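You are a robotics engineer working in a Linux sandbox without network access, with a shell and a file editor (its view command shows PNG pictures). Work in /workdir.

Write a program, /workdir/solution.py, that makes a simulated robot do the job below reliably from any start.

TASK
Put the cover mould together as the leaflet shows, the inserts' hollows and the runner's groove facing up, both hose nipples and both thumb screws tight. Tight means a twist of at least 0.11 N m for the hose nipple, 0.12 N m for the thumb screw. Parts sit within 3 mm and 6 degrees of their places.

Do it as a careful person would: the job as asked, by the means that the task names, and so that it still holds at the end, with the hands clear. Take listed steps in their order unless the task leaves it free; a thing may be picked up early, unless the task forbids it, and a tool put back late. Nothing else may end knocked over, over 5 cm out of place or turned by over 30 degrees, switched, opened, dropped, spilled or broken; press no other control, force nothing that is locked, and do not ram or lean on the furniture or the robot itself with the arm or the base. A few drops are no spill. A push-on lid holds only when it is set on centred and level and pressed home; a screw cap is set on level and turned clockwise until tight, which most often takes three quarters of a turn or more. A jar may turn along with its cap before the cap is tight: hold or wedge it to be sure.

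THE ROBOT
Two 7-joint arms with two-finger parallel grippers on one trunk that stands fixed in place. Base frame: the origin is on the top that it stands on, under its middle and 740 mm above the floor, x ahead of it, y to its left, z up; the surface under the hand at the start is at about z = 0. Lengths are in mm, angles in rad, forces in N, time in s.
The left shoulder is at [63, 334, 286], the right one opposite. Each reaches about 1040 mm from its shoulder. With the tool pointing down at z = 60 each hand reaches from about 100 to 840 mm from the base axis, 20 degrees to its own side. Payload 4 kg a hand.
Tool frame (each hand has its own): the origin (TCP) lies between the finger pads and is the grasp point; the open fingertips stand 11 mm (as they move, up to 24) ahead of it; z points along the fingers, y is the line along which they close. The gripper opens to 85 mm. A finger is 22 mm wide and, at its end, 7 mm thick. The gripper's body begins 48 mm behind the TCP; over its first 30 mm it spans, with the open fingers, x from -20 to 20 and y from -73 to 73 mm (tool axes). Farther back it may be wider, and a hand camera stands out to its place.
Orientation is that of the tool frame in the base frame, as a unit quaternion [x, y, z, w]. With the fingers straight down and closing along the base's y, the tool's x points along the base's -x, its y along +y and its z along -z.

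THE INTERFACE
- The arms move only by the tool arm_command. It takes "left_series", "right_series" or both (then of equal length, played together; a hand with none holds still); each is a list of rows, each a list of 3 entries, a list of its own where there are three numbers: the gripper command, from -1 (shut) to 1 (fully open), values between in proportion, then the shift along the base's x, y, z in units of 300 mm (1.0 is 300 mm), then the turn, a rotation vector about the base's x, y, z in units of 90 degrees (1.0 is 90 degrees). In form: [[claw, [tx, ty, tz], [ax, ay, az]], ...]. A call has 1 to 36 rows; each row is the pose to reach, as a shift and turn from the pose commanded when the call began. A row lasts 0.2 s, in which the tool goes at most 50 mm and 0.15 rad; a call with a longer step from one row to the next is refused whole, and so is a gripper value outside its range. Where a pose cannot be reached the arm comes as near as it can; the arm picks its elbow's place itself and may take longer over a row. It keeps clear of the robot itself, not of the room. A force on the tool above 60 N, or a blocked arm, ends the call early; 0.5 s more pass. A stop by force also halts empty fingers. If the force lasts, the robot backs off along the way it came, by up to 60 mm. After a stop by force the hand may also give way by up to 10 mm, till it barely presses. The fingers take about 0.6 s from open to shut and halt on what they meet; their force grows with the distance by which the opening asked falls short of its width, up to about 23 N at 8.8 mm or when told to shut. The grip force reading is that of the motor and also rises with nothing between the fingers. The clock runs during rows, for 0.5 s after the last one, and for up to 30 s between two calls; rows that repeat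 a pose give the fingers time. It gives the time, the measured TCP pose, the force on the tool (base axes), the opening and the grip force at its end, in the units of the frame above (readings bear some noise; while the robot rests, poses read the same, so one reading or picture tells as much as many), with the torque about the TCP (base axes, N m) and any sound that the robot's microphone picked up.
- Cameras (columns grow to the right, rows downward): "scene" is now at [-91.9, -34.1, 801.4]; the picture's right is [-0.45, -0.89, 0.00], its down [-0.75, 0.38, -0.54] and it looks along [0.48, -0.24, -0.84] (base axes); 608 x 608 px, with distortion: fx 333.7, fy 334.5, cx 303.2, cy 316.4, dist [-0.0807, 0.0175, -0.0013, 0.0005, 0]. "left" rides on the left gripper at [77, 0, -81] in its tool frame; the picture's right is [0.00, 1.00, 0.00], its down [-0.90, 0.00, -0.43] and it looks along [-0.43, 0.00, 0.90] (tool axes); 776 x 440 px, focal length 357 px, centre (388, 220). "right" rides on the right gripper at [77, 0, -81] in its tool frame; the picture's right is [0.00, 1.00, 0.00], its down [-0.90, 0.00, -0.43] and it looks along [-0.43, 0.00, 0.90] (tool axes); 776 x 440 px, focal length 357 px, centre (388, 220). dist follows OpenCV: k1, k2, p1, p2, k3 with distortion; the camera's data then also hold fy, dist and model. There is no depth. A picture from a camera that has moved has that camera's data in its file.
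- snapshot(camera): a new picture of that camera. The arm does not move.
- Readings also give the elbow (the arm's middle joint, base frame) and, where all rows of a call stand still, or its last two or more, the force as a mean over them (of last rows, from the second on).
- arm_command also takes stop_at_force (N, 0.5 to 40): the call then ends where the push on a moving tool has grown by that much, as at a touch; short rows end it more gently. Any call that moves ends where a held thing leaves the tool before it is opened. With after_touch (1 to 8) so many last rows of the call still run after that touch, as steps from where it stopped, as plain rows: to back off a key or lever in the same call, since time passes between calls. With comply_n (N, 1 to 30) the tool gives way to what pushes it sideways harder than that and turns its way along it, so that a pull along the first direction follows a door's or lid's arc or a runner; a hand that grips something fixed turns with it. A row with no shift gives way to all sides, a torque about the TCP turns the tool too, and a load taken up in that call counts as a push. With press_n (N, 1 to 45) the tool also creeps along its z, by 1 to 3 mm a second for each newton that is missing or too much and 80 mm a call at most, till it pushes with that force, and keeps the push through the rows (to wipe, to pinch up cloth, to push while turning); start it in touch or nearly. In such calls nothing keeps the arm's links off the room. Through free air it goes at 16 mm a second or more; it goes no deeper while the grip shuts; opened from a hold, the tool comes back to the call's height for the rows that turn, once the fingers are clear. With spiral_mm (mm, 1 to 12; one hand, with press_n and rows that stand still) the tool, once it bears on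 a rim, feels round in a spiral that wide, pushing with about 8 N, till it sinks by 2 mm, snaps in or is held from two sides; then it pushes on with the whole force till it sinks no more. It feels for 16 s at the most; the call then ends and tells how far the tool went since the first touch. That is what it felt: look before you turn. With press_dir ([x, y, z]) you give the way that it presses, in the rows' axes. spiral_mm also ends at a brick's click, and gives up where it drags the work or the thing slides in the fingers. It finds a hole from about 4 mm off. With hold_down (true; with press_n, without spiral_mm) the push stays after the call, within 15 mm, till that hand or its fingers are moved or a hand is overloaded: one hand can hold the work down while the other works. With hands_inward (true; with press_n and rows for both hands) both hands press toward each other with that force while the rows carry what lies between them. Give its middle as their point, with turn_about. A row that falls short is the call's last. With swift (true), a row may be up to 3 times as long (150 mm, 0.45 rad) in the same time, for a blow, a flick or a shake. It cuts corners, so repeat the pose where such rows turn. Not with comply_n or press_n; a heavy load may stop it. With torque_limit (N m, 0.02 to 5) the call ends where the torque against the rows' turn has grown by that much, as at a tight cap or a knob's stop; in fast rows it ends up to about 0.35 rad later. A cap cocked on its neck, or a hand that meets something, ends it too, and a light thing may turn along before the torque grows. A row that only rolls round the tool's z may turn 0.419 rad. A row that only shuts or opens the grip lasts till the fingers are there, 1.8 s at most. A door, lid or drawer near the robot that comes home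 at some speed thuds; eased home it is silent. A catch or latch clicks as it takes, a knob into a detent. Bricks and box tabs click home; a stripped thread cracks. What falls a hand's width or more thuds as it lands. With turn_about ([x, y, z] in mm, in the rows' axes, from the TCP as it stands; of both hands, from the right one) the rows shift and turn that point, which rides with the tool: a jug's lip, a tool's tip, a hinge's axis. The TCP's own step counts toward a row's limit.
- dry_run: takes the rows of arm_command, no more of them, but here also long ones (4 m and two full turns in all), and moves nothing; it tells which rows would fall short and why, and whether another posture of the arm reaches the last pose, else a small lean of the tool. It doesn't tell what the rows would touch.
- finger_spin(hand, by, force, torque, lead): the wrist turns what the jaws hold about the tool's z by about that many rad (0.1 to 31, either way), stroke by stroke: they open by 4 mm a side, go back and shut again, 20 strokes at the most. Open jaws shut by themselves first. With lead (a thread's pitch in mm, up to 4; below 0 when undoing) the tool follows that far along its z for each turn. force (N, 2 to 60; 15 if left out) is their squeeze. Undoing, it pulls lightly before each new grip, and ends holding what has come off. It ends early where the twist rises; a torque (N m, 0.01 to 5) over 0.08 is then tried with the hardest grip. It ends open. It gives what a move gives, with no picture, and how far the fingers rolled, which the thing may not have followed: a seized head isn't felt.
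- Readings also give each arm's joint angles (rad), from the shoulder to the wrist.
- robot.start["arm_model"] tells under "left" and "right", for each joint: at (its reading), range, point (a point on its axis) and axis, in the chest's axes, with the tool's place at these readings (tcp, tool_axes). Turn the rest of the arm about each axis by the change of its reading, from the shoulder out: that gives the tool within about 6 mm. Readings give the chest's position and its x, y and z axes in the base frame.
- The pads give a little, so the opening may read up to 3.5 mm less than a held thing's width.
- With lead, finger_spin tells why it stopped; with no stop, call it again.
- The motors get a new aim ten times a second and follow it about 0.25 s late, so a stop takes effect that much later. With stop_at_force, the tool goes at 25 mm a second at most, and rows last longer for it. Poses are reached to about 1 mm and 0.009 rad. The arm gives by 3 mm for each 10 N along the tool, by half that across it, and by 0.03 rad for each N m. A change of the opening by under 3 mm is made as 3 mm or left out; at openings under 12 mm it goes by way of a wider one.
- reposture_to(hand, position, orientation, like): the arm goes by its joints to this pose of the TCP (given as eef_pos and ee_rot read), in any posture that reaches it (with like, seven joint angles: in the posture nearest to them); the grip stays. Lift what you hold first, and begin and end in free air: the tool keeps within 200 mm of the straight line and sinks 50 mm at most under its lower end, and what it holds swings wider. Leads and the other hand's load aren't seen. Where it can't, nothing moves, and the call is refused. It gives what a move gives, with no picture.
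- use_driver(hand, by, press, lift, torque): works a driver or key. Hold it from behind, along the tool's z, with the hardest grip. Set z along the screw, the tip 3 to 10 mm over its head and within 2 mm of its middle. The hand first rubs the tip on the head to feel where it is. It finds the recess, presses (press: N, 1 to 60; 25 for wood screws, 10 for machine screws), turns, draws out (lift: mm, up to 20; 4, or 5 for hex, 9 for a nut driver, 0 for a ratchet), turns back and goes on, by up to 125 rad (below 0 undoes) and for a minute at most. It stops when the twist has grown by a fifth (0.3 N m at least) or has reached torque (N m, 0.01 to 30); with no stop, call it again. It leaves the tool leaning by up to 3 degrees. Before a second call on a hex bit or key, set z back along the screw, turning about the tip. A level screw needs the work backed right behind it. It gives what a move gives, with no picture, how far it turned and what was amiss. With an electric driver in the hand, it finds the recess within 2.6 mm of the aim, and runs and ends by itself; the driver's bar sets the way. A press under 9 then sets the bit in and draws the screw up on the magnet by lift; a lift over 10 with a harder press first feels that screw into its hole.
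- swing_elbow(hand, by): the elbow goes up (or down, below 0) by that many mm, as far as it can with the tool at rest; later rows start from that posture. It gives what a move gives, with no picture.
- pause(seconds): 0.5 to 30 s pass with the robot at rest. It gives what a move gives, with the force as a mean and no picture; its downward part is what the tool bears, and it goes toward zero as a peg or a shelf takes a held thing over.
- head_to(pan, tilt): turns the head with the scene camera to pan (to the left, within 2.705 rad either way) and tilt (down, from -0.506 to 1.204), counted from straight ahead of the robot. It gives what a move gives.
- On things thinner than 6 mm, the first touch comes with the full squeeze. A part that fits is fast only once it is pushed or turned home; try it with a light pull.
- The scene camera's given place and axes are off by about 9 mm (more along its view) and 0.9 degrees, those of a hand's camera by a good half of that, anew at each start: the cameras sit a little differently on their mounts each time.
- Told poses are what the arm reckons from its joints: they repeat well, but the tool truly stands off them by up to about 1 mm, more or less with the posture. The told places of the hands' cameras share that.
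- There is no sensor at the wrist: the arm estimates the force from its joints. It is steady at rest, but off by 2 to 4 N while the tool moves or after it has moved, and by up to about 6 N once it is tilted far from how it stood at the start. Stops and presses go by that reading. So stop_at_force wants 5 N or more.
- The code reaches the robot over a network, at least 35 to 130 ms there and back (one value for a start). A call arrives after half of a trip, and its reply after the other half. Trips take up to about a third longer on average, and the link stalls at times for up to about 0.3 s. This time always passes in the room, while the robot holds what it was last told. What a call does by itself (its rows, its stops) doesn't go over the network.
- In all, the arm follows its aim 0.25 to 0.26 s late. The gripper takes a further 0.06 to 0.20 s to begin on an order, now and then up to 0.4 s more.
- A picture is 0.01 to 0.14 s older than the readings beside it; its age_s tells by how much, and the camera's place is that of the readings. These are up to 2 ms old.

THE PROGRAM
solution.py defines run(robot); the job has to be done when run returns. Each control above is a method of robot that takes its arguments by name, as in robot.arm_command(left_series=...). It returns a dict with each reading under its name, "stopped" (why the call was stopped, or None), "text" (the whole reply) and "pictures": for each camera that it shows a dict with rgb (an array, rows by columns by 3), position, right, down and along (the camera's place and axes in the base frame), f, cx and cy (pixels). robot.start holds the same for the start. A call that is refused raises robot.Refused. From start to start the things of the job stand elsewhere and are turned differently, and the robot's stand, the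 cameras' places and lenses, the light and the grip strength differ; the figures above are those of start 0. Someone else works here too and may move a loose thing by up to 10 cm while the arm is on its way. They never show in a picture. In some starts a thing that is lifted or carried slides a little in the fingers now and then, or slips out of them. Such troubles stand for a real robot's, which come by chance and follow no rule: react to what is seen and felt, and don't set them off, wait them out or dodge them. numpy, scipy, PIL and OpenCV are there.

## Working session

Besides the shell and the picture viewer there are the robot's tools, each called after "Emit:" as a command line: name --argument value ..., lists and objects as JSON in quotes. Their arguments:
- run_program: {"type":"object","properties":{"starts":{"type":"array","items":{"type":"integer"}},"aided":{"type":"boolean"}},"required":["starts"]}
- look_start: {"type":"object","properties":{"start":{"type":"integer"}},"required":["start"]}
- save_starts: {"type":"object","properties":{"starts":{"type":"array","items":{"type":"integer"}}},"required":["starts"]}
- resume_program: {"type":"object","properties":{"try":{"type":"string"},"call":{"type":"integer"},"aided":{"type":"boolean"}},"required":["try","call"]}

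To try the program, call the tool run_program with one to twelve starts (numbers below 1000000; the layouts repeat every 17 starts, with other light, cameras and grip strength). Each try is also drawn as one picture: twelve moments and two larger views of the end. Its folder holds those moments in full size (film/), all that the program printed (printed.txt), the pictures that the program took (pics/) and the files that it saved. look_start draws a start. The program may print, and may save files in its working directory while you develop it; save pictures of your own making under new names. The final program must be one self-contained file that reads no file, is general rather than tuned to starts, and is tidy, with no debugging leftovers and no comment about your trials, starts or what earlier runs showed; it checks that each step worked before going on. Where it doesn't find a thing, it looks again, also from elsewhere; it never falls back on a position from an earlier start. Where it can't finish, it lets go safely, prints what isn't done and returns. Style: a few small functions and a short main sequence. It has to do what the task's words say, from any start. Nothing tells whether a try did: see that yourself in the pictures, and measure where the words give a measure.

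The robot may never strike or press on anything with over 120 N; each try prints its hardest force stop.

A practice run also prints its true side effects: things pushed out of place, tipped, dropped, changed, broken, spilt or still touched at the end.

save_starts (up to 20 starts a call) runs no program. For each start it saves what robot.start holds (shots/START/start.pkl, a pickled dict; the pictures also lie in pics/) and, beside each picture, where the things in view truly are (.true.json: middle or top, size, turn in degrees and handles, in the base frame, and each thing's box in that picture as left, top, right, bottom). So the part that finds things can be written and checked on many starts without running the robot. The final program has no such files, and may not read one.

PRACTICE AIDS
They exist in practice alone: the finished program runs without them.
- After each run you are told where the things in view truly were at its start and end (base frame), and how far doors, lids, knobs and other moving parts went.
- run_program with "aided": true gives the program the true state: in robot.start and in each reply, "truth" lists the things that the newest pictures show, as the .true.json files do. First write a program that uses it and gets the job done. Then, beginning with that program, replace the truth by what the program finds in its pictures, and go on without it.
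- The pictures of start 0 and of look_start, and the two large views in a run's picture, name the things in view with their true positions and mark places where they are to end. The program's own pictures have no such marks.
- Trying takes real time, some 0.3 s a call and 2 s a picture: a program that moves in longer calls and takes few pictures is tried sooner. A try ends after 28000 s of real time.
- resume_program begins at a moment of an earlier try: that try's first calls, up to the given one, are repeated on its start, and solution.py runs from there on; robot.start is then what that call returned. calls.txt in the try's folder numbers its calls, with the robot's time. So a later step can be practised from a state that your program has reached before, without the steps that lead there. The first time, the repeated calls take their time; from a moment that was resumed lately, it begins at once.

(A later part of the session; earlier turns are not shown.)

```bash
cd /workdir/dev; ls; wc -l src/*; cat build.sh; cat src/a_shapes.py src/b_view.py
```

```text
all.py
ba.py
ba2.py
ba3.py
build.sh
cl.sh
fake.py
h.py
k1.py
k2.py
k3.py
k4.py
lib0.py
mont.py
shots.pkl
src
t0.py
t1.py
t2.py
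t3.py
t4.py
t5.py
t6.py
u.py
v.py
  255 src/a_shapes.py
  171 src/b_view.py
   50 src/b_view0.py
  263 src/c_arm.py
  119 src/d_find.py
  156 src/e_bench.py
   86 src/f_plan.py
  137 src/g_work.py
   47 src/spy.py
   67 src/x1.py
   33 src/x2.py
 1384 total
cd /workdir/dev/src
cat a_shapes.py b_view.py c_arm.py d_find.py e_bench.py f_plan.py g_work.py > ../all.py
if [ "$1" = final ]; then grep -v '#D$' ../all.py > /workdir/solution.py; else cat ../all.py $1 spy.py > /workdir/solution.py; fi
python3 -c "exec(open('/workdir/solution.py').read())"
"""Puts the cover mould together: runner bar, inserts, hose nipples, pillars,
top plate, guide bushes, sprue bush, locating ring and thumb screws.

Every part is found in the hand cameras' pictures by fitting its known shape to
their edges. Lengths are in mm, angles in rad, poses are 4 x 4 matrices.
"""
from dataclasses import dataclass
from itertools import product

import cv2
import numpy as np
from numpy.linalg import inv, norm
from scipy.ndimage import gaussian_filter1d
from scipy.spatial.transform import Rotation

PI = np.pi
SIDES = (-1, 1)


class Trouble(Exception):
    """A step did not work."""


# ---------------------------------------------------------------- poses

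def pose(xyz=(0, 0, 0), yaw=0.0, pitch=0.0, roll=0.0):
    T = np.eye(4)
    T[:3, :3] = turn((0, 0, yaw)) @ turn((0, pitch, 0)) @ turn((roll, 0, 0))
    T[:3, 3] = xyz
    return T


def turn(vector):
    return cv2.Rodrigues(np.array(vector, float))[0]


def placed(T, points):
    return np.asarray(points, float) @ T[:3, :3].T + T[:3, 3]


def step_between(a, b):
    """Shift and rotation vector, in the base's axes, that take a to b."""
    spin = Rotation.from_matrix(b[:3, :3] @ a[:3, :3].T).as_rotvec()
    return np.concatenate([b[:3, 3] - a[:3, 3], spin])


def stepped(T, step):
    T = T.copy()
    T[:3, 3] += step[:3]
    if len(step) > 3:
        T[:3, :3] = turn(step[3:]) @ T[:3, :3]
    return T


def raised(T, by):
    return stepped(T, (0, 0, by))


def line(a, b, stride=40.0):
    """Poses from a (left out) to b, close enough to each other to be rows."""
    step = step_between(a, b)
    n = int(max(norm(step[:3]) / stride, norm(step[3:]) / 0.13)) + 1
    return [stepped(a, step * (i + 1) / n) for i in range(n)]


def heading(T):
    return np.arctan2(T[1, 0], T[0, 0])


def apart(a, b):
    """Distance between two poses, seen from above."""
    return norm(a[:2, 3] - b[:2, 3])


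# ---------------------------------------------------------------- shapes

def block(a, b, z0, z1, x=0.0, y=0.0):
    """A solid: middle, half sizes, radius of its upright edges."""
    return (x, y, (z0 + z1) / 2, a, b, (z1 - z0) / 2, 0.0)


def drum(r, z0, z1):
    return block(r, r, z0, z1)[:6] + (r,)


def circle(r, z, x=0.0, y=0.0):
    """An edge: rows of a point and its tangent."""
    a = np.linspace(0, 2 * PI, int(12 + 2.5 * r), endpoint=False)
    c, s, o = np.cos(a), np.sin(a), 0 * a
    return np.c_[x + r * c, y + r * s, z + o, -s, c, o]


def segment(a, b):
    a, b = np.array(a, float), np.array(b, float)
    length = norm(b - a)
    along = np.linspace(1.5, length - 1.5, int(2 + length ** 0.7))[:, None]
    tangent = (b - a) / length
    return np.c_[a + along * tangent, 0 * along + tangent]


def oblong(a, b, z, x=0.0, y=0.0):
    ends = [(x - a, y - b, z), (x + a, y - b, z), (x + a, y + b, z), (x - a, y + b, z)]
    return np.vstack([segment(ends[i - 1], ends[i]) for i in range(4)])


def rims(solid):
    """The edges of a solid."""
    x, y, z, a, b, h, r = solid
    if r:
        return [circle(r, z + h * s) for s in SIDES]
    posts = [segment((x + a * i, y + b * j, z - h), (x + a * i, y + b * j, z + h))
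             for i, j in product(SIDES, SIDES)]
    return [oblong(a, b, z + h * s, x, y) for s in SIDES] + posts


class Shape:
    """A kind of thing: its solids, its edges, its colour and the ways in which it can rest."""

    def __init__(self, name, solids, marks=(), colour=None, rests=(), edges=None):
        self.name, self.solids, self.colour = name, solids, colour
        self.hull = np.vstack([rim for s in solids for rim in rims(s)])
        self.edges = np.vstack([*(edges or [self.hull]), *marks])
        self.height = self.hull[:, 2].max()
        self.middle = np.array([0, 0, self.height / 2])
        self.radius = norm(self.hull[:, :3] - self.middle, axis=1).max()
        self.rests = [self.resting(*angles) for angles in [(0, 0), *rests]]
        self.round = all(s[6] for s in solids) and np.allclose(
            (self.edges[:, :2] * self.edges[:, 3:5]).sum(1), 0)

    def resting(self, pitch, roll):
        T = pose(pitch=pitch, roll=roll) @ pose(-self.middle)
        return raised(T, -placed(T, self.hull[:, :3])[:, 2].min())

    def balls(self, radius=7.0):
        points = self.hull[::len(self.hull) // 40 + 1, :3]
        return np.c_[points, np.full(len(points), radius)]


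@dataclass(eq=False)
class Thing:
    shape: Shape
    T: np.ndarray
    score: float = 0.0
    evidence: float = 0.0

    @property
    def middle(self):
        return placed(self.T, self.shape.middle)

    @property
    def upright(self):
        return self.T[2, 2] > 0.97

    def outline(self, eye):
        """Points and tangents of its edges, with the flanks of its drums as seen from eye."""
        edges = [self.shape.edges]
        ex, ey, _ = placed(inv(self.T), eye)
        for (_, _, z, _, _, h, r), s in product(self.shape.solids, SIDES):
            if 0 < r < np.hypot(ex, ey):
                a = np.arctan2(ey, ex) + s * np.arccos(r / np.hypot(ex, ey))
                x, y = r * np.cos(a), r * np.sin(a)
                edges.append(segment((x, y, z - h), (x, y, z + h)))
        edges = np.vstack(edges)
        return placed(self.T, edges[:, :3]), edges[:, 3:] @ self.T[:3, :3].T


class Solids:
    """The solids of some things, for asking about distances and lines of sight."""

    def __init__(self, things):
        rows = [(inv(t.T), s) for t in things for s in t.shape.solids]
        frames, self.sizes = (np.array(part) for part in zip(*rows))
        self.axes = frames[:, :3, :3]
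        self.origins = frames[:, :3, 3] - self.sizes[:, :3]

    def local(self, points):
        return self.axes @ points.reshape(-1, 3).T + self.origins[:, :, None]

    def gap(self, points):
        x, y, z = (np.abs(self.local(points)) - self.sizes[:, 3:6, None]).swapaxes(0, 1)
        radius = self.sizes[:, 6:]
        flat = corner_gap(x + radius, y + radius) - radius
        return corner_gap(flat, z).min(0).reshape(points.shape[:-1])

    def hide(self, points, eye):
        start = self.local(eye)
        ray = self.local(points) - start + 1e-9
        half = self.sizes[:, 3:6, None] - 0.15
        middle, spread = -start / ray, half / np.abs(ray)
        enter, leave = (middle - spread).max(1), (middle + spread).min(1)
        a, b = (ray[:, :2] ** 2).sum(1), (ray[:, :2] * start[:, :2]).sum(1)
        radius = np.where(self.sizes[:, 6:] > 0, half[:, 0], 1e5)
        root = np.sqrt(np.maximum(b * b - a * ((start[:, :2] ** 2).sum(1) - radius ** 2), 0))
        enter, leave = np.maximum(enter, (-b - root) / a), np.minimum(leave, (root - b) / a)
        return (np.minimum(leave, 1) > np.maximum(enter, 0)).any(0)


def corner_gap(a, b):
    return np.where(np.minimum(a, b) > 0, np.sqrt(a * a + b * b), np.maximum(a, b))


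CORNERS = [(46 * i, 78 * j) for i, j in product(SIDES, SIDES)]
POCKETS = [(19 * i, 47 * j) for i, j in product(SIDES, SIDES)]
PORTS = [(0, 121 * j) for j in SIDES]
TAPS = [(0, 21 * j) for j in SIDES]
SOCKETS = list(product((-25.5, 25.5), (-75, -25, 25, 75), [4]))
ON_SIDE, ON_END, INVERTED = (PI / 2, 0), (0, PI / 2), (PI, 0)

BASE = Shape(
    "mould base", [block(62.5, 95, 0, 30), block(62.5, 135, 0, 12), block(16, 135, 0, 30)],
    edges=[oblong(62.5, 95, 30), oblong(28.5, 7.5, 30)]
    + [oblong(10.5, 36.5, 30, *p) for p in POCKETS] + [circle(7.35, 30, *p) for p in CORNERS]
    + [circle(5, 30, *p) for p in PORTS] + [oblong(16, 20, 30, 0, 115 * j) for j in SIDES])
RUNNER = Shape(
    "runner bar", [block(28, 7, 0, 30)],
    [oblong(21, 2, 30)] + [segment((19 * s, -7, 30), (19 * s, 7, 30)) for s in SIDES],
    "warm", [ON_SIDE, ON_END, INVERTED])
INSERT = Shape(
    "cavity insert", [block(10, 36, 0, 30)],
    [segment((6.7 * s, -24, 30), (6.7 * s, 24, 30)) for s in SIDES]
    + [end[s * end[:, 1] > 24] for s in SIDES for end in [circle(6.7, 30, 0, 24 * s)]],
    "grey", [ON_SIDE, ON_END, INVERTED])
NIPPLE = Shape(
    "hose nipple", [drum(4.7, 0, 8), drum(10.6, 8, 19), drum(4.6, 19, 40)], [],
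    "warm", [ON_SIDE, (1.88, 0)])
PILLAR = Shape(
    "guide pillar", [drum(7, 2.5, 57.5), drum(5, 0, 60)], [], "grey", [ON_SIDE])
PLATE = Shape(
    "top plate", [block(62.5, 95, 0, 8), block(22, 36, 8, 20)], colour="grey",
    edges=[oblong(62.5, 95, 8), oblong(22, 36, 20), circle(6.3, 20)]
    + [circle(11.3, 8, *p) for p in CORNERS] + [circle(2.75, 20, *p) for p in TAPS])
BUSH = Shape(
    "guide bush", [drum(10.9, 0, 8), drum(13.8, 8, 18)], [circle(7.6, z) for z in (0, 18)],
    "warm", [ON_SIDE, INVERTED])
SPRUE = Shape(
    "sprue bush", [drum(6, 0, 20), drum(12, 20, 28.3), drum(10.6, 28.3, 30)], [circle(6, 30)],
    "grey", [ON_SIDE, (1.28, 0), INVERTED])
RING = Shape(
    "locating ring", [drum(28.7, 0, 10)],
    [circle(12.5, 10)] + [circle(2.75, 10, *p) for p in TAPS], "red")
SCREW = Shape(
    "thumb screw", [drum(2.5, 0, 18), drum(8.9, 18, 29.7)], [], "grey", [ON_SIDE, INVERTED])
RACK = Shape("rack", [block(46, 98, 0, 20)], colour="warm", edges=[oblong(46, 98, 20)])
STAND = Shape("stand", [drum(18, 0, 24)], [circle(6.5, 24)], "warm")
LEAFLET = Shape("leaflet", [block(155, 210, -100, 0, x=155)])
LEAFLET_SLOPE = 1.05
WALL = Shape("wall", [block(500, 3000, -100, 2000, x=500)])
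TABLE = Shape("table", [block(3000, 3000, -500, 0)])
MAST = Shape("mast", [drum(52, 0, 900)])
ARM_FOOT = Shape("arm's foot", [drum(48, 0, 200), drum(70, 200, 340)])


def fingertip(opening):
    """How far the fingertips stand ahead of the TCP."""
    return np.sqrt(57.1 ** 2 - (opening / 2 - 5) ** 2) - 32.8


# ---------------------------------------------------------------- pictures

MOUNT = pose((77, 0, -81.3), pitch=-0.4456) @ pose(yaw=PI / 2)
FINGER = Shape("finger", [block(12.5, 5, -40, 1, y=4), block(16, 17, -75, -22, y=18)])
X, Y, Z, ROLL, PITCH, YAW = range(6)


class Camera:
    """What has been learnt about a hand camera: how it sits on its mount, and its colour cast."""

    def __init__(self):
        self.fix, self.calibrated, self.greys = np.eye(4), False, []

    def balanced(self, rgb):
        """The picture with the walls, the leaflet and the steel parts made grey."""
        sample = rgb[:280:4, ::4].reshape(-1, 3) + 1.0
        ratios = sample / sample[:, 1:2]
        self.greys.append(ratios[(np.abs(np.log(ratios)).max(1) < 0.4) & (sample.max(1) < 250)])
        return (rgb / np.median(np.vstack(self.greys[:4]), axis=0)).astype(np.float32)


class View:
    """One picture of a hand camera."""

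    def __init__(self, picture, tcp, opening, camera):
        self.camera, self.f = camera, picture["f"]
        self.centre = np.array([picture["cx"], picture["cy"]])
        self.tool = pose(tcp)
        axes = np.transpose([picture[k] for k in ("right", "down", "along")])
        self.tool[:3, :3] = axes @ MOUNT[:3, :3].T
        self.fingers = [
            Thing(FINGER, self.tool @ pose(yaw=a) @ pose((0, opening / 2, fingertip(opening))))
            for a in (0, PI)]
        self.rgb = camera.balanced(picture["rgb"])
        self.size = np.array(self.rgb.shape[1::-1])
        self.rim = np.pad(self.covered(self.fingers, 11)[2:-2, 2:-2], 2, constant_values=True)
        smooth = cv2.GaussianBlur(self.rgb, (0, 0), 0.8)
        gx, gy = (cv2.Sobel(smooth, -1, i, 1 - i, scale=1 / 8) for i in (1, 0))
        energy = (gx * gx + gy * gy).sum(2)
        self.grain = max(np.sqrt(np.median(energy)), 0.8)
        doubled = np.dstack([(gx * gx - gy * gy).sum(2), 2 * (gx * gy).sum(2)])
        self.slant = doubled / (energy + (4 * self.grain) ** 2)[..., None]
        r, g, b = cv2.split(smooth + 4)
        burnt = picture["rgb"].min(2) > 200
        mat = (g > 1.28 * r) & (b > 0.62 * g) & (b < 1.25 * g) & ~burnt
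        red, warm = (r > 1.9 * g), (r > 1.2 * b) & (g > 1.1 * b)
        self.colours = {"mat": mat, "red": red, "warm": warm & ~red, "blue": b > 1.3 * g,
                        "grey": ~(mat | red | warm) | burnt}

    @property
    def T(self):
        return self.tool @ MOUNT @ self.camera.fix

    @property
    def eye(self):
        return self.T[:3, 3]

    def project(self, points):
        local = (points - self.eye) @ self.T[:3, :3]
        return self.centre + self.f * local[..., :2] / np.maximum(local[..., 2:], 1)

    def ground(self, pixels, z):
        """Where the pixels' rays meet the level z."""
        rays = np.c_[np.atleast_2d(pixels - self.centre) / self.f, np.ones(np.size(pixels) // 2)]
        rays = rays @ self.T[:3, :3].T
        return self.eye + rays * (z - self.eye[2]) / np.minimum(rays[:, 2:], -0.01)

    def shows(self, points, things):
        framed = (np.abs(self.project(points) - self.size / 2) < self.size / 2 - 4).all(1)
        return framed & ~Solids(things + self.fingers).hide(points, self.eye)

    def edges_of(self, thing, others):
        """Visible edge points of a thing, with their pixels and their normals in the picture."""
        points, tangents = thing.outline(self.eye)
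        seen = self.shows(points, others + [thing])
        points, pixels = points[seen], self.project(points[seen])
        along = self.project(points + 0.1 * tangents[seen]) - pixels
        return points, pixels, along[:, ::-1] * (1, -1) / (norm(along, axis=1)[:, None] + 1e-9)

    def offsets(self, pixels, normals, reach):
        """How far along each normal the picture has an edge; nan where it has none."""
        s = np.arange(-reach - 1.5, reach + 1.6, 0.5)
        across = pixels[:, None] + s[:, None] * normals[:, None]
        sideways = normals[:, None, ::-1] * (0.8, -0.8)
        profile = sum(sampled(self.rgb, across + k * sideways) for k in (-1, 0, 1)) / 3
        slope = 2 * norm(gaussian_filter1d(profile, 1.2, axis=1, order=1, mode="nearest"), axis=2)
        left, mid, right = slope[:, 2:-4], slope[:, 3:-3], slope[:, 4:-2]
        peak = (mid >= left) & (mid > right) & (mid > 3.5 * self.grain)
        place = s[3:-3] + 0.25 * (left - right) / np.minimum(left + right - 2 * mid, -1e-6)
        best = (peak * np.sqrt(mid) / (1 + (s[3:-3] / reach) ** 2)).argmax(1)[:, None]
        return np.take_along_axis(np.where(peak, place, np.nan), best, 1)[:, 0]

    def leverage(self, points, normals):
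        """Pixels along the normals for each mm that the points shift."""
        local = (points - self.eye) @ self.T[:3, :3]
        depthwise = -(normals * local[:, :2]).sum(1) / local[:, 2]
        return (np.c_[normals, depthwise] * self.f / local[:, 2:]) @ self.T[:3, :3].T

    def covered(self, things, grow):
        """The pixels on which some things show."""
        mask = np.zeros(self.size[::-1], np.uint8)
        for thing in things:
            for solid in thing.shape.solids:
                pixels = self.project(placed(thing.T, np.vstack(rims(solid))[:, :3]))
                cv2.fillConvexPoly(mask, cv2.convexHull(pixels.clip(-9e3, 9e3).astype(np.int32)), 1)
        return cv2.dilate(mask, np.ones((grow, grow))) > 0


def sampled(image, pixels):
    return cv2.remap(image, pixels.astype(np.float32), None, cv2.INTER_LINEAR)


def wrench(frame, points, pull):
    return np.c_[pull @ frame[:3, :3], np.cross(points - frame[:3, 3], pull) @ frame[:3, :3]]


def robust_step(jacobian, offsets, scale, stiffness):
    step = np.zeros(len(stiffness))
    for _ in range(4):
        weights = 1 / (1 + ((offsets - jacobian @ step) / scale) ** 2) ** 2
        weighted = jacobian.T * weights
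        step = np.linalg.solve(weighted @ jacobian + np.diag(stiffness), weighted @ offsets)
    return step


def fit(thing, views, others, free=(X, Y, YAW), reaches=(4, 3, 2, 1.5), frame=pose(), camera=None):
    """The thing moved onto the edges in the views, scored by the share of its edges that are met.

    It is free along and about the axes of frame. With a camera, its mounting is fitted too.
    """
    thing = Thing(thing.shape, thing.T)
    stiffness = np.full(12, 1e14)
    for k in [*free, *(range(6, 12) if camera else ())]:
        stiffness[k] = 0.5 if k % 6 < 3 else 300
    for reach in reaches:
        rows, pivot = [], stepped(frame, thing.middle - frame[:3, 3])
        for view in views:
            points, pixels, normals = view.edges_of(thing, others)
            if len(points) > 12:
                pull = view.leverage(points, normals)
                rows.append(np.c_[wrench(pivot, points, pull), wrench(view.T, points, -pull),
                                  view.offsets(pixels, normals, reach)])
        if not rows:
            return Thing(thing.shape, thing.T)
        rows = np.vstack(rows)
        met = rows[~np.isnan(rows[:, 12])]
        step = robust_step(met[:, :12], met[:, 12], reach / 2, stiffness)
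        thing.T = pivot @ stepped(pose(), step[:6]) @ inv(pivot) @ thing.T
        if camera:
            camera.fix = camera.fix @ stepped(pose(), step[6:])
        near = np.abs(met[:, 12] - met[:, :12] @ step) < 0.45 + 0.2 * norm(met[:, :3], axis=1)
        thing.score, thing.evidence = near.sum() / len(rows), near.sum() - 0.15 * len(rows)
    return thing


def slid(thing, views, others, span):
    """The thing shifted by up to span to where the views' edges run most like its own."""
    grid = np.linspace(-span, span, int(span / 1.5) * 2 + 1)
    shifts = np.array(list(product(grid, grid, [0])))
    total, count = np.zeros(len(shifts)), 20
    for view in views:
        _, pixels, normals = (a[::2] for a in view.edges_of(thing, others))
        if len(pixels):
            moves = view.project(thing.middle + shifts) - view.project(thing.middle)
            nx, ny = normals.T
            found = sampled(view.slant, pixels + moves[:, None]).reshape(len(shifts), -1)
            total += found @ np.c_[nx * nx - ny * ny, 2 * nx * ny].ravel()
            count += len(pixels)
    return Thing(thing.shape, stepped(thing.T, shifts[total.argmax()]), total.max() / count)
```

```bash
cd /workdir/dev; cat src/c_arm.py
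```

```text
# ---------------------------------------------------------------- arms

def hand_balls(opening):
    """The gripper and its camera as balls (x, y, z, radius) in the tool frame."""
    tip, half = fingertip(opening), opening / 2
    balls = [(0, 0, -70, 24), (82, 0, -92, 32), (50, 25, -155, 30), (50, -25, -155, 30)]
    balls += [(0, 0, z, 44) for z in (-115, -150, -190, -230)]
    for s in SIDES:
        balls += [(x, s * (half + 3.5), tip - 3.5, 3.5) for x in (-8, 0, 8)]
        balls += [(x, s * (half + 5), tip - z, 5.5) for x in (-6, 6) for z in (12, 22, 32)]
        balls += [(0, s * (half + 15), tip - 50, 18), (0, s * (half / 2 + 34), -58, 21)]
    return np.array(balls)


def placed_balls(T, balls):
    return np.c_[placed(T, balls[:, :3]), balls[:, 3]]


class Links:
    """One arm's kinematics, from the model that the robot gives."""

    def __init__(self, model, chest):
        self.rest, self.limits = np.array(model["at"]), np.array(model["range"])
        self.points = np.array(model["point"]) + chest
        self.axes = np.array(model["axis"]) / norm(model["axis"], axis=1)[:, None]
        self.tool = pose(np.add(model["tcp"], chest))
        self.tool[:3, :3] = Rotation.from_matrix(np.transpose(model["tool_axes"])).as_matrix()
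        T, points, axes = self.forward(np.zeros(7))
        self.shoulder = np.r_[points[0, :2], points[1, 2]]
        self.lengths = np.diff([*points[1::2, 2], T[2, 3]])
        self.signs, self.stretched = np.sign(axes.sum(1)), T[:3, :3]

    def forward(self, q):
        T, points, axes = np.eye(4), [], []
        for point, axis, angle in zip(self.points, self.axes, q - self.rest):
            points.append(T[:3, :3] @ point + T[:3, 3])
            axes.append(T[:3, :3] @ axis)
            T[:3, :3] = T[:3, :3] @ turn(axis * angle)
            T[:3, 3] = points[-1] - T[:3, :3] @ point
        return T @ self.tool, np.array(points), np.array(axes)

    def posture(self, T, swivel):
        """Joint angles for a pose with the third joint at swivel, or None."""
        upper, fore, hand = self.lengths
        x, y, z = T[:3, 3] - hand * T[:3, 2] - self.shoulder
        bend = (x * x + y * y + z * z - upper ** 2 - fore ** 2) / (2 * upper * fore)
        out = fore * np.sqrt(max(1 - bend ** 2, 0))
        side = out * np.sin(swivel) / np.hypot(x, y)
        if abs(bend) > 0.96 or abs(side) > 0.95:
            return None
        q = [np.arctan2(y, x) - np.arcsin(side),
             np.arctan2(np.hypot(x, y) * np.sqrt(1 - side ** 2), z)
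             - np.arctan2(out * np.cos(swivel), upper + fore * bend), swivel, np.arccos(bend)]
        R = (pose(yaw=q[0], pitch=q[1]) @ pose(yaw=q[2], pitch=q[3]))[:3, :3].T
        R = R @ T[:3, :3] @ self.stretched.T
        q.append(np.arctan(R[1, 2] / R[0, 2]))
        R = turn((0, 0, -q[4])) @ R
        q += [np.arctan2(R[0, 2], R[2, 2]), np.arctan2(R[1, 0], R[1, 1])]
        q = np.array(q) * self.signs
        return q if self.allows(q, 1.5) else None

    def allows(self, q, spare=1.0):
        margin = spare * np.array([0.2, 0.1, 1.0, 0.03, 0.2, 0.08, 0.2])
        return np.all((q > self.limits[:, 0] + margin) & (q < self.limits[:, 1] - margin))

    def follow(self, q, poses):
        """The joint angles with which the arm follows rows, or None if it can't."""
        path = []
        for goal in poses:
            for _ in range(3):
                T, points, axes = self.forward(q)
                jacobian = np.r_[np.cross(axes, T[:3, 3] - points).T, axes.T]
                error = step_between(T, goal)
                change = jacobian.T @ np.linalg.solve(jacobian @ jacobian.T, error)
                q = q + change
                if norm(change) < 0.02:
                    break
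            if norm(change) > 0.02 or not self.allows(q):
                return None
            path.append(q)
        return path

    def balls(self, q, hand):
        """The whole arm as balls, with those of its hand."""
        T, points, _ = self.forward(q)
        shoulder, elbow, wrist = points[1::2]
        share = np.array([[0.4], [0.6], [0.8], [1.0]])
        middles = np.r_[shoulder + share * (elbow - shoulder), elbow + share * (wrist - elbow)]
        return np.r_[np.c_[middles, (52, 52, 58, 68, 50, 48, 50, 54)], placed_balls(T, hand)]


class Room:
    """What one arm has to keep clear of."""

    def __init__(self, things, other_arm):
        self.solids, self.other = Solids(things), other_arm

    def spare(self, balls):
        """The least clearance of the balls beyond a margin that grows with their size."""
        gaps = self.solids.gap(balls[:, :3])
        others = norm(balls[:, None, :3] - self.other[:, :3], axis=2) - self.other[:, 3] - 20
        return (np.minimum(gaps, others.min(1)) - 1.15 * balls[:, 3]).min()


SWIVELS = (0, -0.4, 0.4, -0.8, 0.8, -1.2, 1.2)


class Arm:
    def __init__(self, robot, name):
        self.robot, self.name = robot, name
        self.links = Links(robot.start["arm_model"][name], robot.start["chest position"])
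        self.opening, self.held = 85.0, None
        self.camera = Camera()
        self.read(robot.start)
        self.aim = self.T

    def read(self, reply):
        self.T = pose(reply[self.name + "_eef_pos"])
        self.T[:3, :3] = Rotation.from_quat(reply[self.name + "_ee_rot"]).as_matrix()
        self.q = np.array(reply[self.name + "_joint angles"])
        self.width = reply[self.name + "_gripper_width"]
        self.force = np.array(reply[self.name + "_wrist_force"])
        self.torque = np.array(reply[self.name + "_torque"])

    def call(self, control, goal, **arguments):
        """Runs a control that should end at goal, and keeps track of the commanded pose."""
        try:
            reply = getattr(self.robot, control)(**arguments)
        except self.robot.Refused as refusal:
            raise Trouble(f"{control} was refused: {refusal}")
        self.read(reply)
        miss = step_between(goal, self.T)
        arrived = not reply["stopped"] and norm(miss[:3]) < 1.5 and norm(miss[3:]) < 0.015
        self.aim = stepped(goal, 0.25 * miss) if arrived else self.T
        return reply

    def series(self, poses):
        steps = [step_between(self.aim, T) for T in poses]
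        claw = self.opening / 42.5 - 1
        rows = [[claw, (s[:3] / 300).tolist(), (s[3:] * 2 / PI).tolist()] for s in steps]
        return {self.name + "_series": rows}

    def rows(self, poses, **options):
        return self.call("arm_command", poses[-1], **self.series(poses), **options)

    def grip(self, opening):
        self.opening = min(opening, 85.0)
        self.rows([self.aim])

    def rise(self, by):
        self.glide(line(self.aim, raised(self.aim, by), 20))

    def press(self, force, depth, **options):
        """Lets the tool sink, by up to about depth, till it pushes with a force."""
        rows = [self.aim] * int(np.clip(6 + depth / 1.5, 6, 36))
        return self.rows(rows, press_n=force, press_dir=[0, 0, -1], **options)

    def view(self):
        picture = self.robot.snapshot(camera=self.name)["pictures"][self.name]
        return View(picture, self.T[:3, 3], self.width, self.camera)

    def glide(self, poses):
        """Moves through free air."""
        for i in range(0, len(poses), 36):
            self.check(self.rows(poses[i:i + 36]), poses[:i + 36][-1])

    def reposture(self, T, q):
        self.check(self.call(
            "reposture_to", T, hand=self.name, position=T[:3, 3].tolist(), like=q.tolist(),
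            orientation=Rotation.from_matrix(T[:3, :3]).as_quat().tolist()), T)

    def check(self, reply, goal):
        miss = step_between(goal, self.T)
        if reply["stopped"] or norm(miss[:3]) > 5 or norm(miss[3:]) > 0.05:
            print('MISS', miss, self.q)  #D
            raise Trouble(reply["stopped"] or f"the {self.name} hand fell short")

    def hand(self):
        balls = hand_balls(self.width)
        if self.held:
            balls = np.r_[balls, placed_balls(self.held.T, self.held.shape.balls())]
        return balls

    def balls(self):
        return self.links.balls(self.q, self.hand())

    def reach(self, room, poses, hand):
        """The clearance and the last posture with which the arm passes all poses, or None."""
        if min(room.spare(placed_balls(T, hand)) for T in poses) > 0:
            for swivel in SWIVELS:
                postures = [self.links.posture(T, swivel) for T in poses]
                if all(q is not None for q in postures):
                    spare = min(room.spare(self.links.balls(q, hand)) for q in postures)
                    if spare > 0:
                        return spare, postures[-1]
        return None

    def travel(self, room, goal, onward=None):
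        """Goes to goal in a posture that also reaches onward; False if there is no clear way."""
        shoulder = pose((*self.links.shoulder[:2], 0))
        hubs = [[shoulder @ pose(yaw=a) @ pose((340, 0, 300), pitch=PI)] for a in (0, 0.6, -0.6)]
        for via in [[], *hubs]:
            legs, start, q = [], self.aim, self.q
            for stop in via + [goal]:
                way = self.route(room, start, q, stop, onward if stop is goal else None)
                if not way:
                    break
                legs, start, q = legs + way[0], stop, way[1]
            else:
                for poses, posture in legs:
                    self.glide(poses) if posture is None else self.reposture(poses[0], posture)
                return True
        return False

    def route(self, room, start, q, goal, onward):
        """The legs of a low, clear way up, across and down, and its last posture; or None."""
        links, hand, by_joints = self.links, self.hand(), None

        def clear(path, least, balls=hand):
            if not path:
                return False
            balls = np.array([links.balls(posture, balls) for posture in path])
            between = [balls[:-1] + share * np.diff(balls, axis=0) for share in (1 / 3, 2 / 3)]
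            return all(room.spare(b.reshape(-1, 4)) > least for b in [balls, *between] if len(b))

        def landing(posture):
            path = links.follow(posture, fall)
            beyond = path and links.follow(path[-1], line(goal, goal if onward is None else onward))
            return path[-1] if clear(path, -3) and clear(beyond, -3, hand[:0]) else None

        now = min(room.spare(links.balls(q, hand)), 0)
        for lift in (0, 20, 45, 70, 110, 170, 240, 320):
            level = min(start[2, 3], goal[2, 3]) + lift
            top, over = (raised(T, max(level - T[2, 3], 0)) for T in (start, goal))
            rise, fall = line(start, top) + [top], [over] + line(over, goal) + [goal]
            risen = links.follow(q, rise)
            for swivel in SWIVELS if clear(risen, now - 3) else ():
                posture = links.posture(over, swivel)
                if posture is None or landing(posture) is None:
                    continue
                joints = np.linspace(risen[-1], posture, int(np.abs(posture - risen[-1]).max() / 0.06) + 2)
                poses = self.across(top, joints, over)
                path = links.follow(risen[-1], poses)
                if clear(path, -3) and abs(path[-1][2] - posture[2]) < 0.9 and landing(path[-1]) is not None:
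                    return [(rise + poses + fall, None)], landing(path[-1])
                if not by_joints and clear(list(joints), -3):
                    by_joints = [(rise, None), ([over], posture), (fall, None)], landing(posture)
            if by_joints and lift >= 110:
                break
        return by_joints

    def across(self, top, joints, over):
        """Rows with an even slope along the track that the tool takes when the joints turn evenly."""
        poses, last = [top], top
        for share in np.linspace(0, 1, 3 * len(joints))[1:]:
            T = self.links.forward(joints[0] + share * (joints[-1] - joints[0]))[0]
            T[2, 3] = top[2, 3] + share * (over[2, 3] - top[2, 3])
            if len(line(poses[-1], T)) > 1:
                poses += line(poses[-1], last)
            last = T
        return poses[1:] + line(poses[-1], over)
```

```bash
cd /workdir/dev; cat src/d_find.py src/e_bench.py
```

```text
# ---------------------------------------------------------------- finding

class Patch:
    """A patch of one picture."""

    def __init__(self, view, mask):
        self.view, self.pixels = view, np.argwhere(mask)[:, ::-1]
        self.spot = view.ground(self.pixels.mean(0), 20)[0]
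        self.distance = norm(self.spot - view.eye)
        self.area = len(self.pixels) * ((self.spot - view.eye) @ view.T[:3, 2] / view.f) ** 2

    def frame(self, z):
        """Middle and direction of the patch, if what it shows is at the height z."""
        points = self.view.ground(self.pixels, z)[:, :2].astype(np.float32)
        middle, _, angle = cv2.minAreaRect(points)
        return pose((*middle, 0), np.radians(angle))

    def share(self, mask):
        return mask[self.pixels[:, 1], self.pixels[:, 0]].mean()

    def is_cut(self):
        return self.share(self.view.rim) > 0


def patches(view, mask):
    mask = cv2.morphologyEx(mask.astype(np.uint8), cv2.MORPH_OPEN, np.ones((3, 3)))
    count, labels, stats, _ = cv2.connectedComponentsWithStats(mask)
    return [Patch(view, labels == k) for k in range(1, count) if 60 < stats[k, 4] < 90000]


def find_base(view):
    """The mould base, from its two blue blocks; None if the view doesn't show it."""
    blocks = [p.frame(30) for p in patches(view, view.colours["blue"]) if 500 < p.area < 3500]
    found = []
    for a, b in product(blocks, blocks):
        x, y = (b - a)[:2, 3]
        if y > 0 and abs(apart(a, b) - 230) < 25:
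            guess = Thing(BASE, pose((a + b)[:3, 3] / 2, np.arctan2(-x, y)))
            found.append(fit(slid(guess, [view], [], 12), [view], []))
    return max((base for base in found if base.score > 0.4), key=lambda t: t.score, default=None)


def find_bounds(views, bases):
    """Walls where the mat ends as far as it has been seen, and the leaflet behind the mould base."""
    xs, ys = np.arange(-100, 1100, 4.0), np.arange(-1200, 1200, 4.0)
    cells = np.dstack([*np.meshgrid(xs, ys), np.zeros((len(ys), len(xs)))])
    mat = np.zeros(cells.shape[:2], np.uint8)
    for view in views:
        seen = sampled(view.colours["mat"].astype(np.uint8), view.project(cells))
        seen[norm(cells - view.eye, axis=2) > 1.8 * view.eye[2]] = 0
        mat |= cv2.morphologyEx(seen, cv2.MORPH_OPEN, np.ones((5, 5)))
    across, ahead = ys[mat.sum(1) > 20], xs[mat.sum(0) > 20]
    bounds = [Thing(WALL, pose((0, across.min(initial=-420) - 3, 0), -PI / 2)),
              Thing(WALL, pose((0, across.max(initial=600), 0), PI / 2)),
              Thing(WALL, pose((ahead.max(initial=600), 0, 0)))]
    for base in bases:
        inside, around = (cv2.boxFilter(mat, cv2.CV_32F, size, normalize=False)
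                          for size in ((25, 103), (35, 115)))
        gap = np.where(xs > base.T[0, 3] + 150, around - 4 * inside, -1e9)
        row, column = np.unravel_index(gap.argmax(), gap.shape)
        bounds.append(Thing(LEAFLET, pose((xs[column] - 58, ys[row], 0), pitch=-LEAFLET_SLOPE)))
    return bounds


def guesses(shape, rest, frame):
    """A shape resting one way with its middle over a frame, at all turns that look different."""
    steps = 1 if shape.round and abs(rest[2, 2]) > 0.99 else 48
    return [Thing(shape, frame @ pose(yaw=k * PI / 24) @ rest) for k in range(steps)]


def best_fit(things, views, others, span):
    """The one of some guesses that fits the views best."""
    things = sorted((slid(t, views, others, span) for t in things), key=lambda t: -t.score)
    return max((fit(t, views, others) for t in things[:3]), key=lambda t: t.score)


def explain(group, shape, rests, others):
    """How a shape best accounts for the patches that some views have at one spot."""
    views, found = [patch.view for patch in group], []
    for rest in rests:
        top = placed(rest, shape.hull[:, :3])[:, 2].max()
        thing = best_fit(guesses(shape, rest, group[0].frame(0.75 * top)), views, others, 15)
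        cover = max(patch.share(patch.view.covered([thing], 5)) for patch in group)
        cover *= Solids(others).gap(placed(thing.T, shape.hull[:, :3])).min() > -3
        thing.score *= cover * min(thing.evidence / 20, 1)
        thing.evidence *= cover * (1.3 if thing.upright else 1)
        found.append(thing)
    return max(found, key=lambda thing: thing.evidence)


def identify(group, shapes, others):
    """The thing that a group of patches shows, or None."""
    shapes = [shape for shape in shapes if 0.15 < group[0].area / shape.radius ** 2 < 4.5
              and max(patch.share(patch.view.colours[shape.colour]) for patch in group) > 0.3]
    found = [explain(group, shape, shape.rests[:1], others) for shape in shapes]
    if all(thing.score < 0.6 for thing in found):
        found = [explain(group, shape, shape.rests, others) for shape in shapes]
    DBG(group, found)  #D
    return max((t for t in found if t.score > 0.33), key=lambda t: t.score, default=None)


def strays(views, known, fixtures):
    """The patches on the mat that no known thing explains, grouped by spot, the largest first."""
    solids, found, groups = Solids(fixtures), [], []
    for view in views:
        pixels = np.dstack(np.meshgrid(*(np.arange(1.5, n, 4) for n in view.size)))
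        floor = view.ground(pixels.reshape(-1, 2), 1)
        off = solids.hide(floor, view.eye) | (norm(floor - view.eye, axis=1) > 1.7 * view.eye[2])
        off = np.kron(off.reshape(pixels.shape[:2]), np.ones((4, 4), bool))
        found += patches(view, ~(off | view.colours["mat"] | view.covered(known + view.fingers, 7)))
    for patch in sorted(found, key=lambda p: p.distance + 300 * p.is_cut()):
        group = next((g for g in groups if norm(g[0].spot - patch.spot) < 20), None)
        if group is None and patch.area > 80:
            groups.append([patch])
        elif group and len(group) < 3 and patch.view not in [p.view for p in group]:
            group += [patch] * int(0.3 < patch.area / group[0].area < 3)
    return sorted(groups, key=lambda g: (g[0].is_cut(), -g[0].area))


KIT = {PLATE: 1, RACK: 1, STAND: 1, RUNNER: 1, INSERT: 4, NIPPLE: 2, PILLAR: 4, BUSH: 4,
       SPRUE: 1, RING: 1, SCREW: 2}
ROUND = [(0, 0), (170, 0), (190, -260), (10, -260), (-170, -260), (-170, 0), (-170, 260),
         (10, 260), (190, 260)]
STRAIGHT_DOWN = 0.44


class Bench:
    """The things on the bench as far as they have been seen, and the arms that work there."""

    def __init__(self, robot):
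        self.arms = [Arm(robot, "right"), Arm(robot, "left")]
        self.active = None
        self.body = [Thing(TABLE, pose()), Thing(MAST, pose())]
        self.body += [Thing(ARM_FOOT, pose((*arm.links.shoulder[:2], 0))) for arm in self.arms]
        self.bounds, self.mould, self.loose, self.overviews = [], [], [], []

    @property
    def base(self):
        return self.mould[0]

    def known(self, *without):
        return [thing for thing in self.mould + self.loose if thing not in without]

    def missing(self):
        have = [thing.shape for thing in self.known() + [a.held for a in self.arms if a.held]]
        return [shape for shape in KIT if have.count(shape) < KIT[shape]]

    def other(self, arm):
        return self.arms[arm is self.arms[0]]

    def room(self, arm, *without):
        """What an arm has to keep clear of once the other one is parked."""
        other = self.other(arm)
        q = self.berths(other)[0][1] if other is self.active else other.q
        things = self.body + self.bounds + self.known(*without)
        return Room(things, other.links.balls(q, other.hand()))

    def berths(self, arm):
        """Poses and postures in which an arm is out of the way, the best first."""
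        room = Room(self.body + self.bounds, self.other(arm).balls())
        shoulder, found = pose((*arm.links.shoulder[:2], 0)), []
        for bearing in np.sign(shoulder[1, 3]) * np.arange(1.4, -0.5, -0.2):
            T = shoulder @ pose(yaw=bearing) @ pose((270, 0, 340), pitch=PI)
            way = arm.reach(room, [T], hand_balls(85) + (0, 0, 0, 15))
            if way:
                found.append((T, way[1]))
        return found + [(arm.aim, arm.q)]

    def use(self, arm):
        """Parks the other arm, if it has been at work."""
        other = self.other(arm)
        if self.active is other:
            for T, _ in self.berths(other):
                if other.travel(self.room(other), T):
                    break
        self.active = arm

    def look(self, target, distance, arms=None, yaw=None, pitch=STRAIGHT_DOWN):
        """A list of one view of a point, from as near the wanted side as can be; else empty."""
        fixtures, options = Solids(self.body + self.bounds), []
        for arm, a, b in product(arms or self.arms, np.arange(-8, 8) * PI / 8, np.arange(-2, 4) * 0.22):
            T = pose(yaw=a, pitch=PI + b)
            T = stepped(T, target - placed(T @ MOUNT, (0, -0.1 * distance, distance)))
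            q = arm.links.posture(T, 0)
            if q is not None and fixtures.gap(np.linspace(target, (T @ MOUNT)[:3, 3], 9)[2:]).min() > 0:
                effort = 0.15 * np.abs(q - arm.q).max() if yaw is None else 1 - np.cos(a - yaw)
                options.append((abs(b - pitch) + effort + (arm is not self.active), arm, T))
        for _, arm, T in sorted(options, key=lambda option: option[0]):
            if arm.reach(self.room(arm), [T], arm.hand() + (0, 0, 0, 10)):
                self.use(arm)
                if arm.travel(self.room(arm), T):
                    return [arm.view()]
        return []

    def overview(self, target, distance, **options):
        """A look from high up, which also shows where the walls and the leaflet are."""
        views = self.look(np.array(target), distance, **options)
        self.overviews += views
        self.bounds = find_bounds(self.overviews, self.mould[:1])
        return views

    def find_mould(self):
        right, left = self.arms
        for arm, x, y, yaw in [(left, 300, 300, 0), (right, 300, -250, 0), (right, 300, -30, 1),
                               (right, 300, -500, -1), (right, 450, -250, 2), (left, 450, 150, -2)]:
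            for view in self.overview((x, y, 0), 520, arms=[arm], yaw=yaw):
                base = find_base(view)
                if base:
                    self.mould, self.bounds = [base], find_bounds(self.overviews, [base])
                    return
        raise Trouble("the mould base is nowhere to be seen")

    def calibrate(self, arm):
        """Learns how an arm's camera sits on its mount, from views of the mould base."""
        views = []
        for x, y, distance, yaw, pitch in [(0, 0, 330, 0, STRAIGHT_DOWN), (0, 80, 240, 1.6, 0.22),
                                           (0, -80, 190, -1.6, 0), (50, 0, 170, -0.3, 0),
                                           (0, -60, 170, 1.9, 0)]:
            target = placed(self.base.T, (x, y, 30))
            views += self.look(target, distance, [arm], yaw, pitch)
            base = fit(self.base, views, self.known(self.base), camera=arm.camera,
                       reaches=(14, 10, 8, 6, 4, 3, 2, 2, 1.5))
            self.base.T = base.T
            print('calib', base.T[:3, 3], round(heading(base.T), 4), round(base.score, 2), d6(pose(), arm.camera.fix))  #D
        arm.camera.calibrated = base.score > 0.5
        if not arm.camera.calibrated:
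            arm.camera.fix = np.eye(4)
            raise Trouble(f"the {arm.name} camera's views of the mould base don't agree")

    def survey(self, yaw=None):
        """Looks all round the mould base and notes what lies there."""
        views = []
        for spot in ROUND:
            views += self.overview(placed(self.base.T, (*spot, 10)), 330, yaw=yaw)
        self.update(views)

    def look_round(self, point, distance):
        """Views of a point from three sides."""
        views = self.look(point, distance)
        for view, change in product(views[:], (1.2, -1.2)):
            views += self.look(point, distance, None, heading(view.tool) + PI + change, 0)
        return views

    def update(self, views):
        """Forgets the things in whose place the views show bare mat, and notes missing ones."""
        for view, thing in product(views, self.loose[:]):
            outline = view.covered([thing], 1)
            if thing in self.loose and len(view.edges_of(thing, [])[0]) > 30:
                if view.colours["mat"][outline].mean() > 0.92:
                    print('  gone', thing.shape.name, thing.middle)  #D
                    self.loose.remove(thing)
        self.notice(views, [PLATE, RACK])
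        for rack, socket in product([t for t in self.loose if t.shape is RACK], SOCKETS):
            pillar = Thing(PILLAR, rack.T @ pose(socket))
            if PILLAR in self.missing() and all(apart(t.T, pillar.T) > 10 for t in self.known(rack)):
                pillar = best_fit([pillar], views, self.known(), 4)
                self.add(pillar if pillar.score > 0.45 and pillar.evidence > 25 else None)
        self.notice(views, list(KIT)[2:])

    def notice(self, views, shapes):
        shapes = [shape for shape in shapes if shape in self.missing()]
        for group in strays(views, self.known(), self.body + self.bounds) if shapes else ():
            if group[0].share(group[0].view.covered(self.known(), 7)) < 0.5:
                self.add(identify(group, shapes, self.known()))

    def add(self, thing):
        """Notes a thing; of more than the kit has of its kind, the least likely is dropped."""
        if thing:
            self.loose.append(thing)
            if len(self.overviews) > 11 or len(self.mould) > 1: print('  found', thing.shape.name, thing.middle, thing.T[:3, 2], round(thing.score, 2), TRUE(thing.shape, thing.T @ pose(thing.shape.middle)))  #D
            if sum(t.shape is thing.shape for t in self.known()) > KIT[thing.shape]:
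                alike = [t for t in self.loose if t.shape is thing.shape]
                self.loose.remove(min(alike, key=lambda t: t.score))
```

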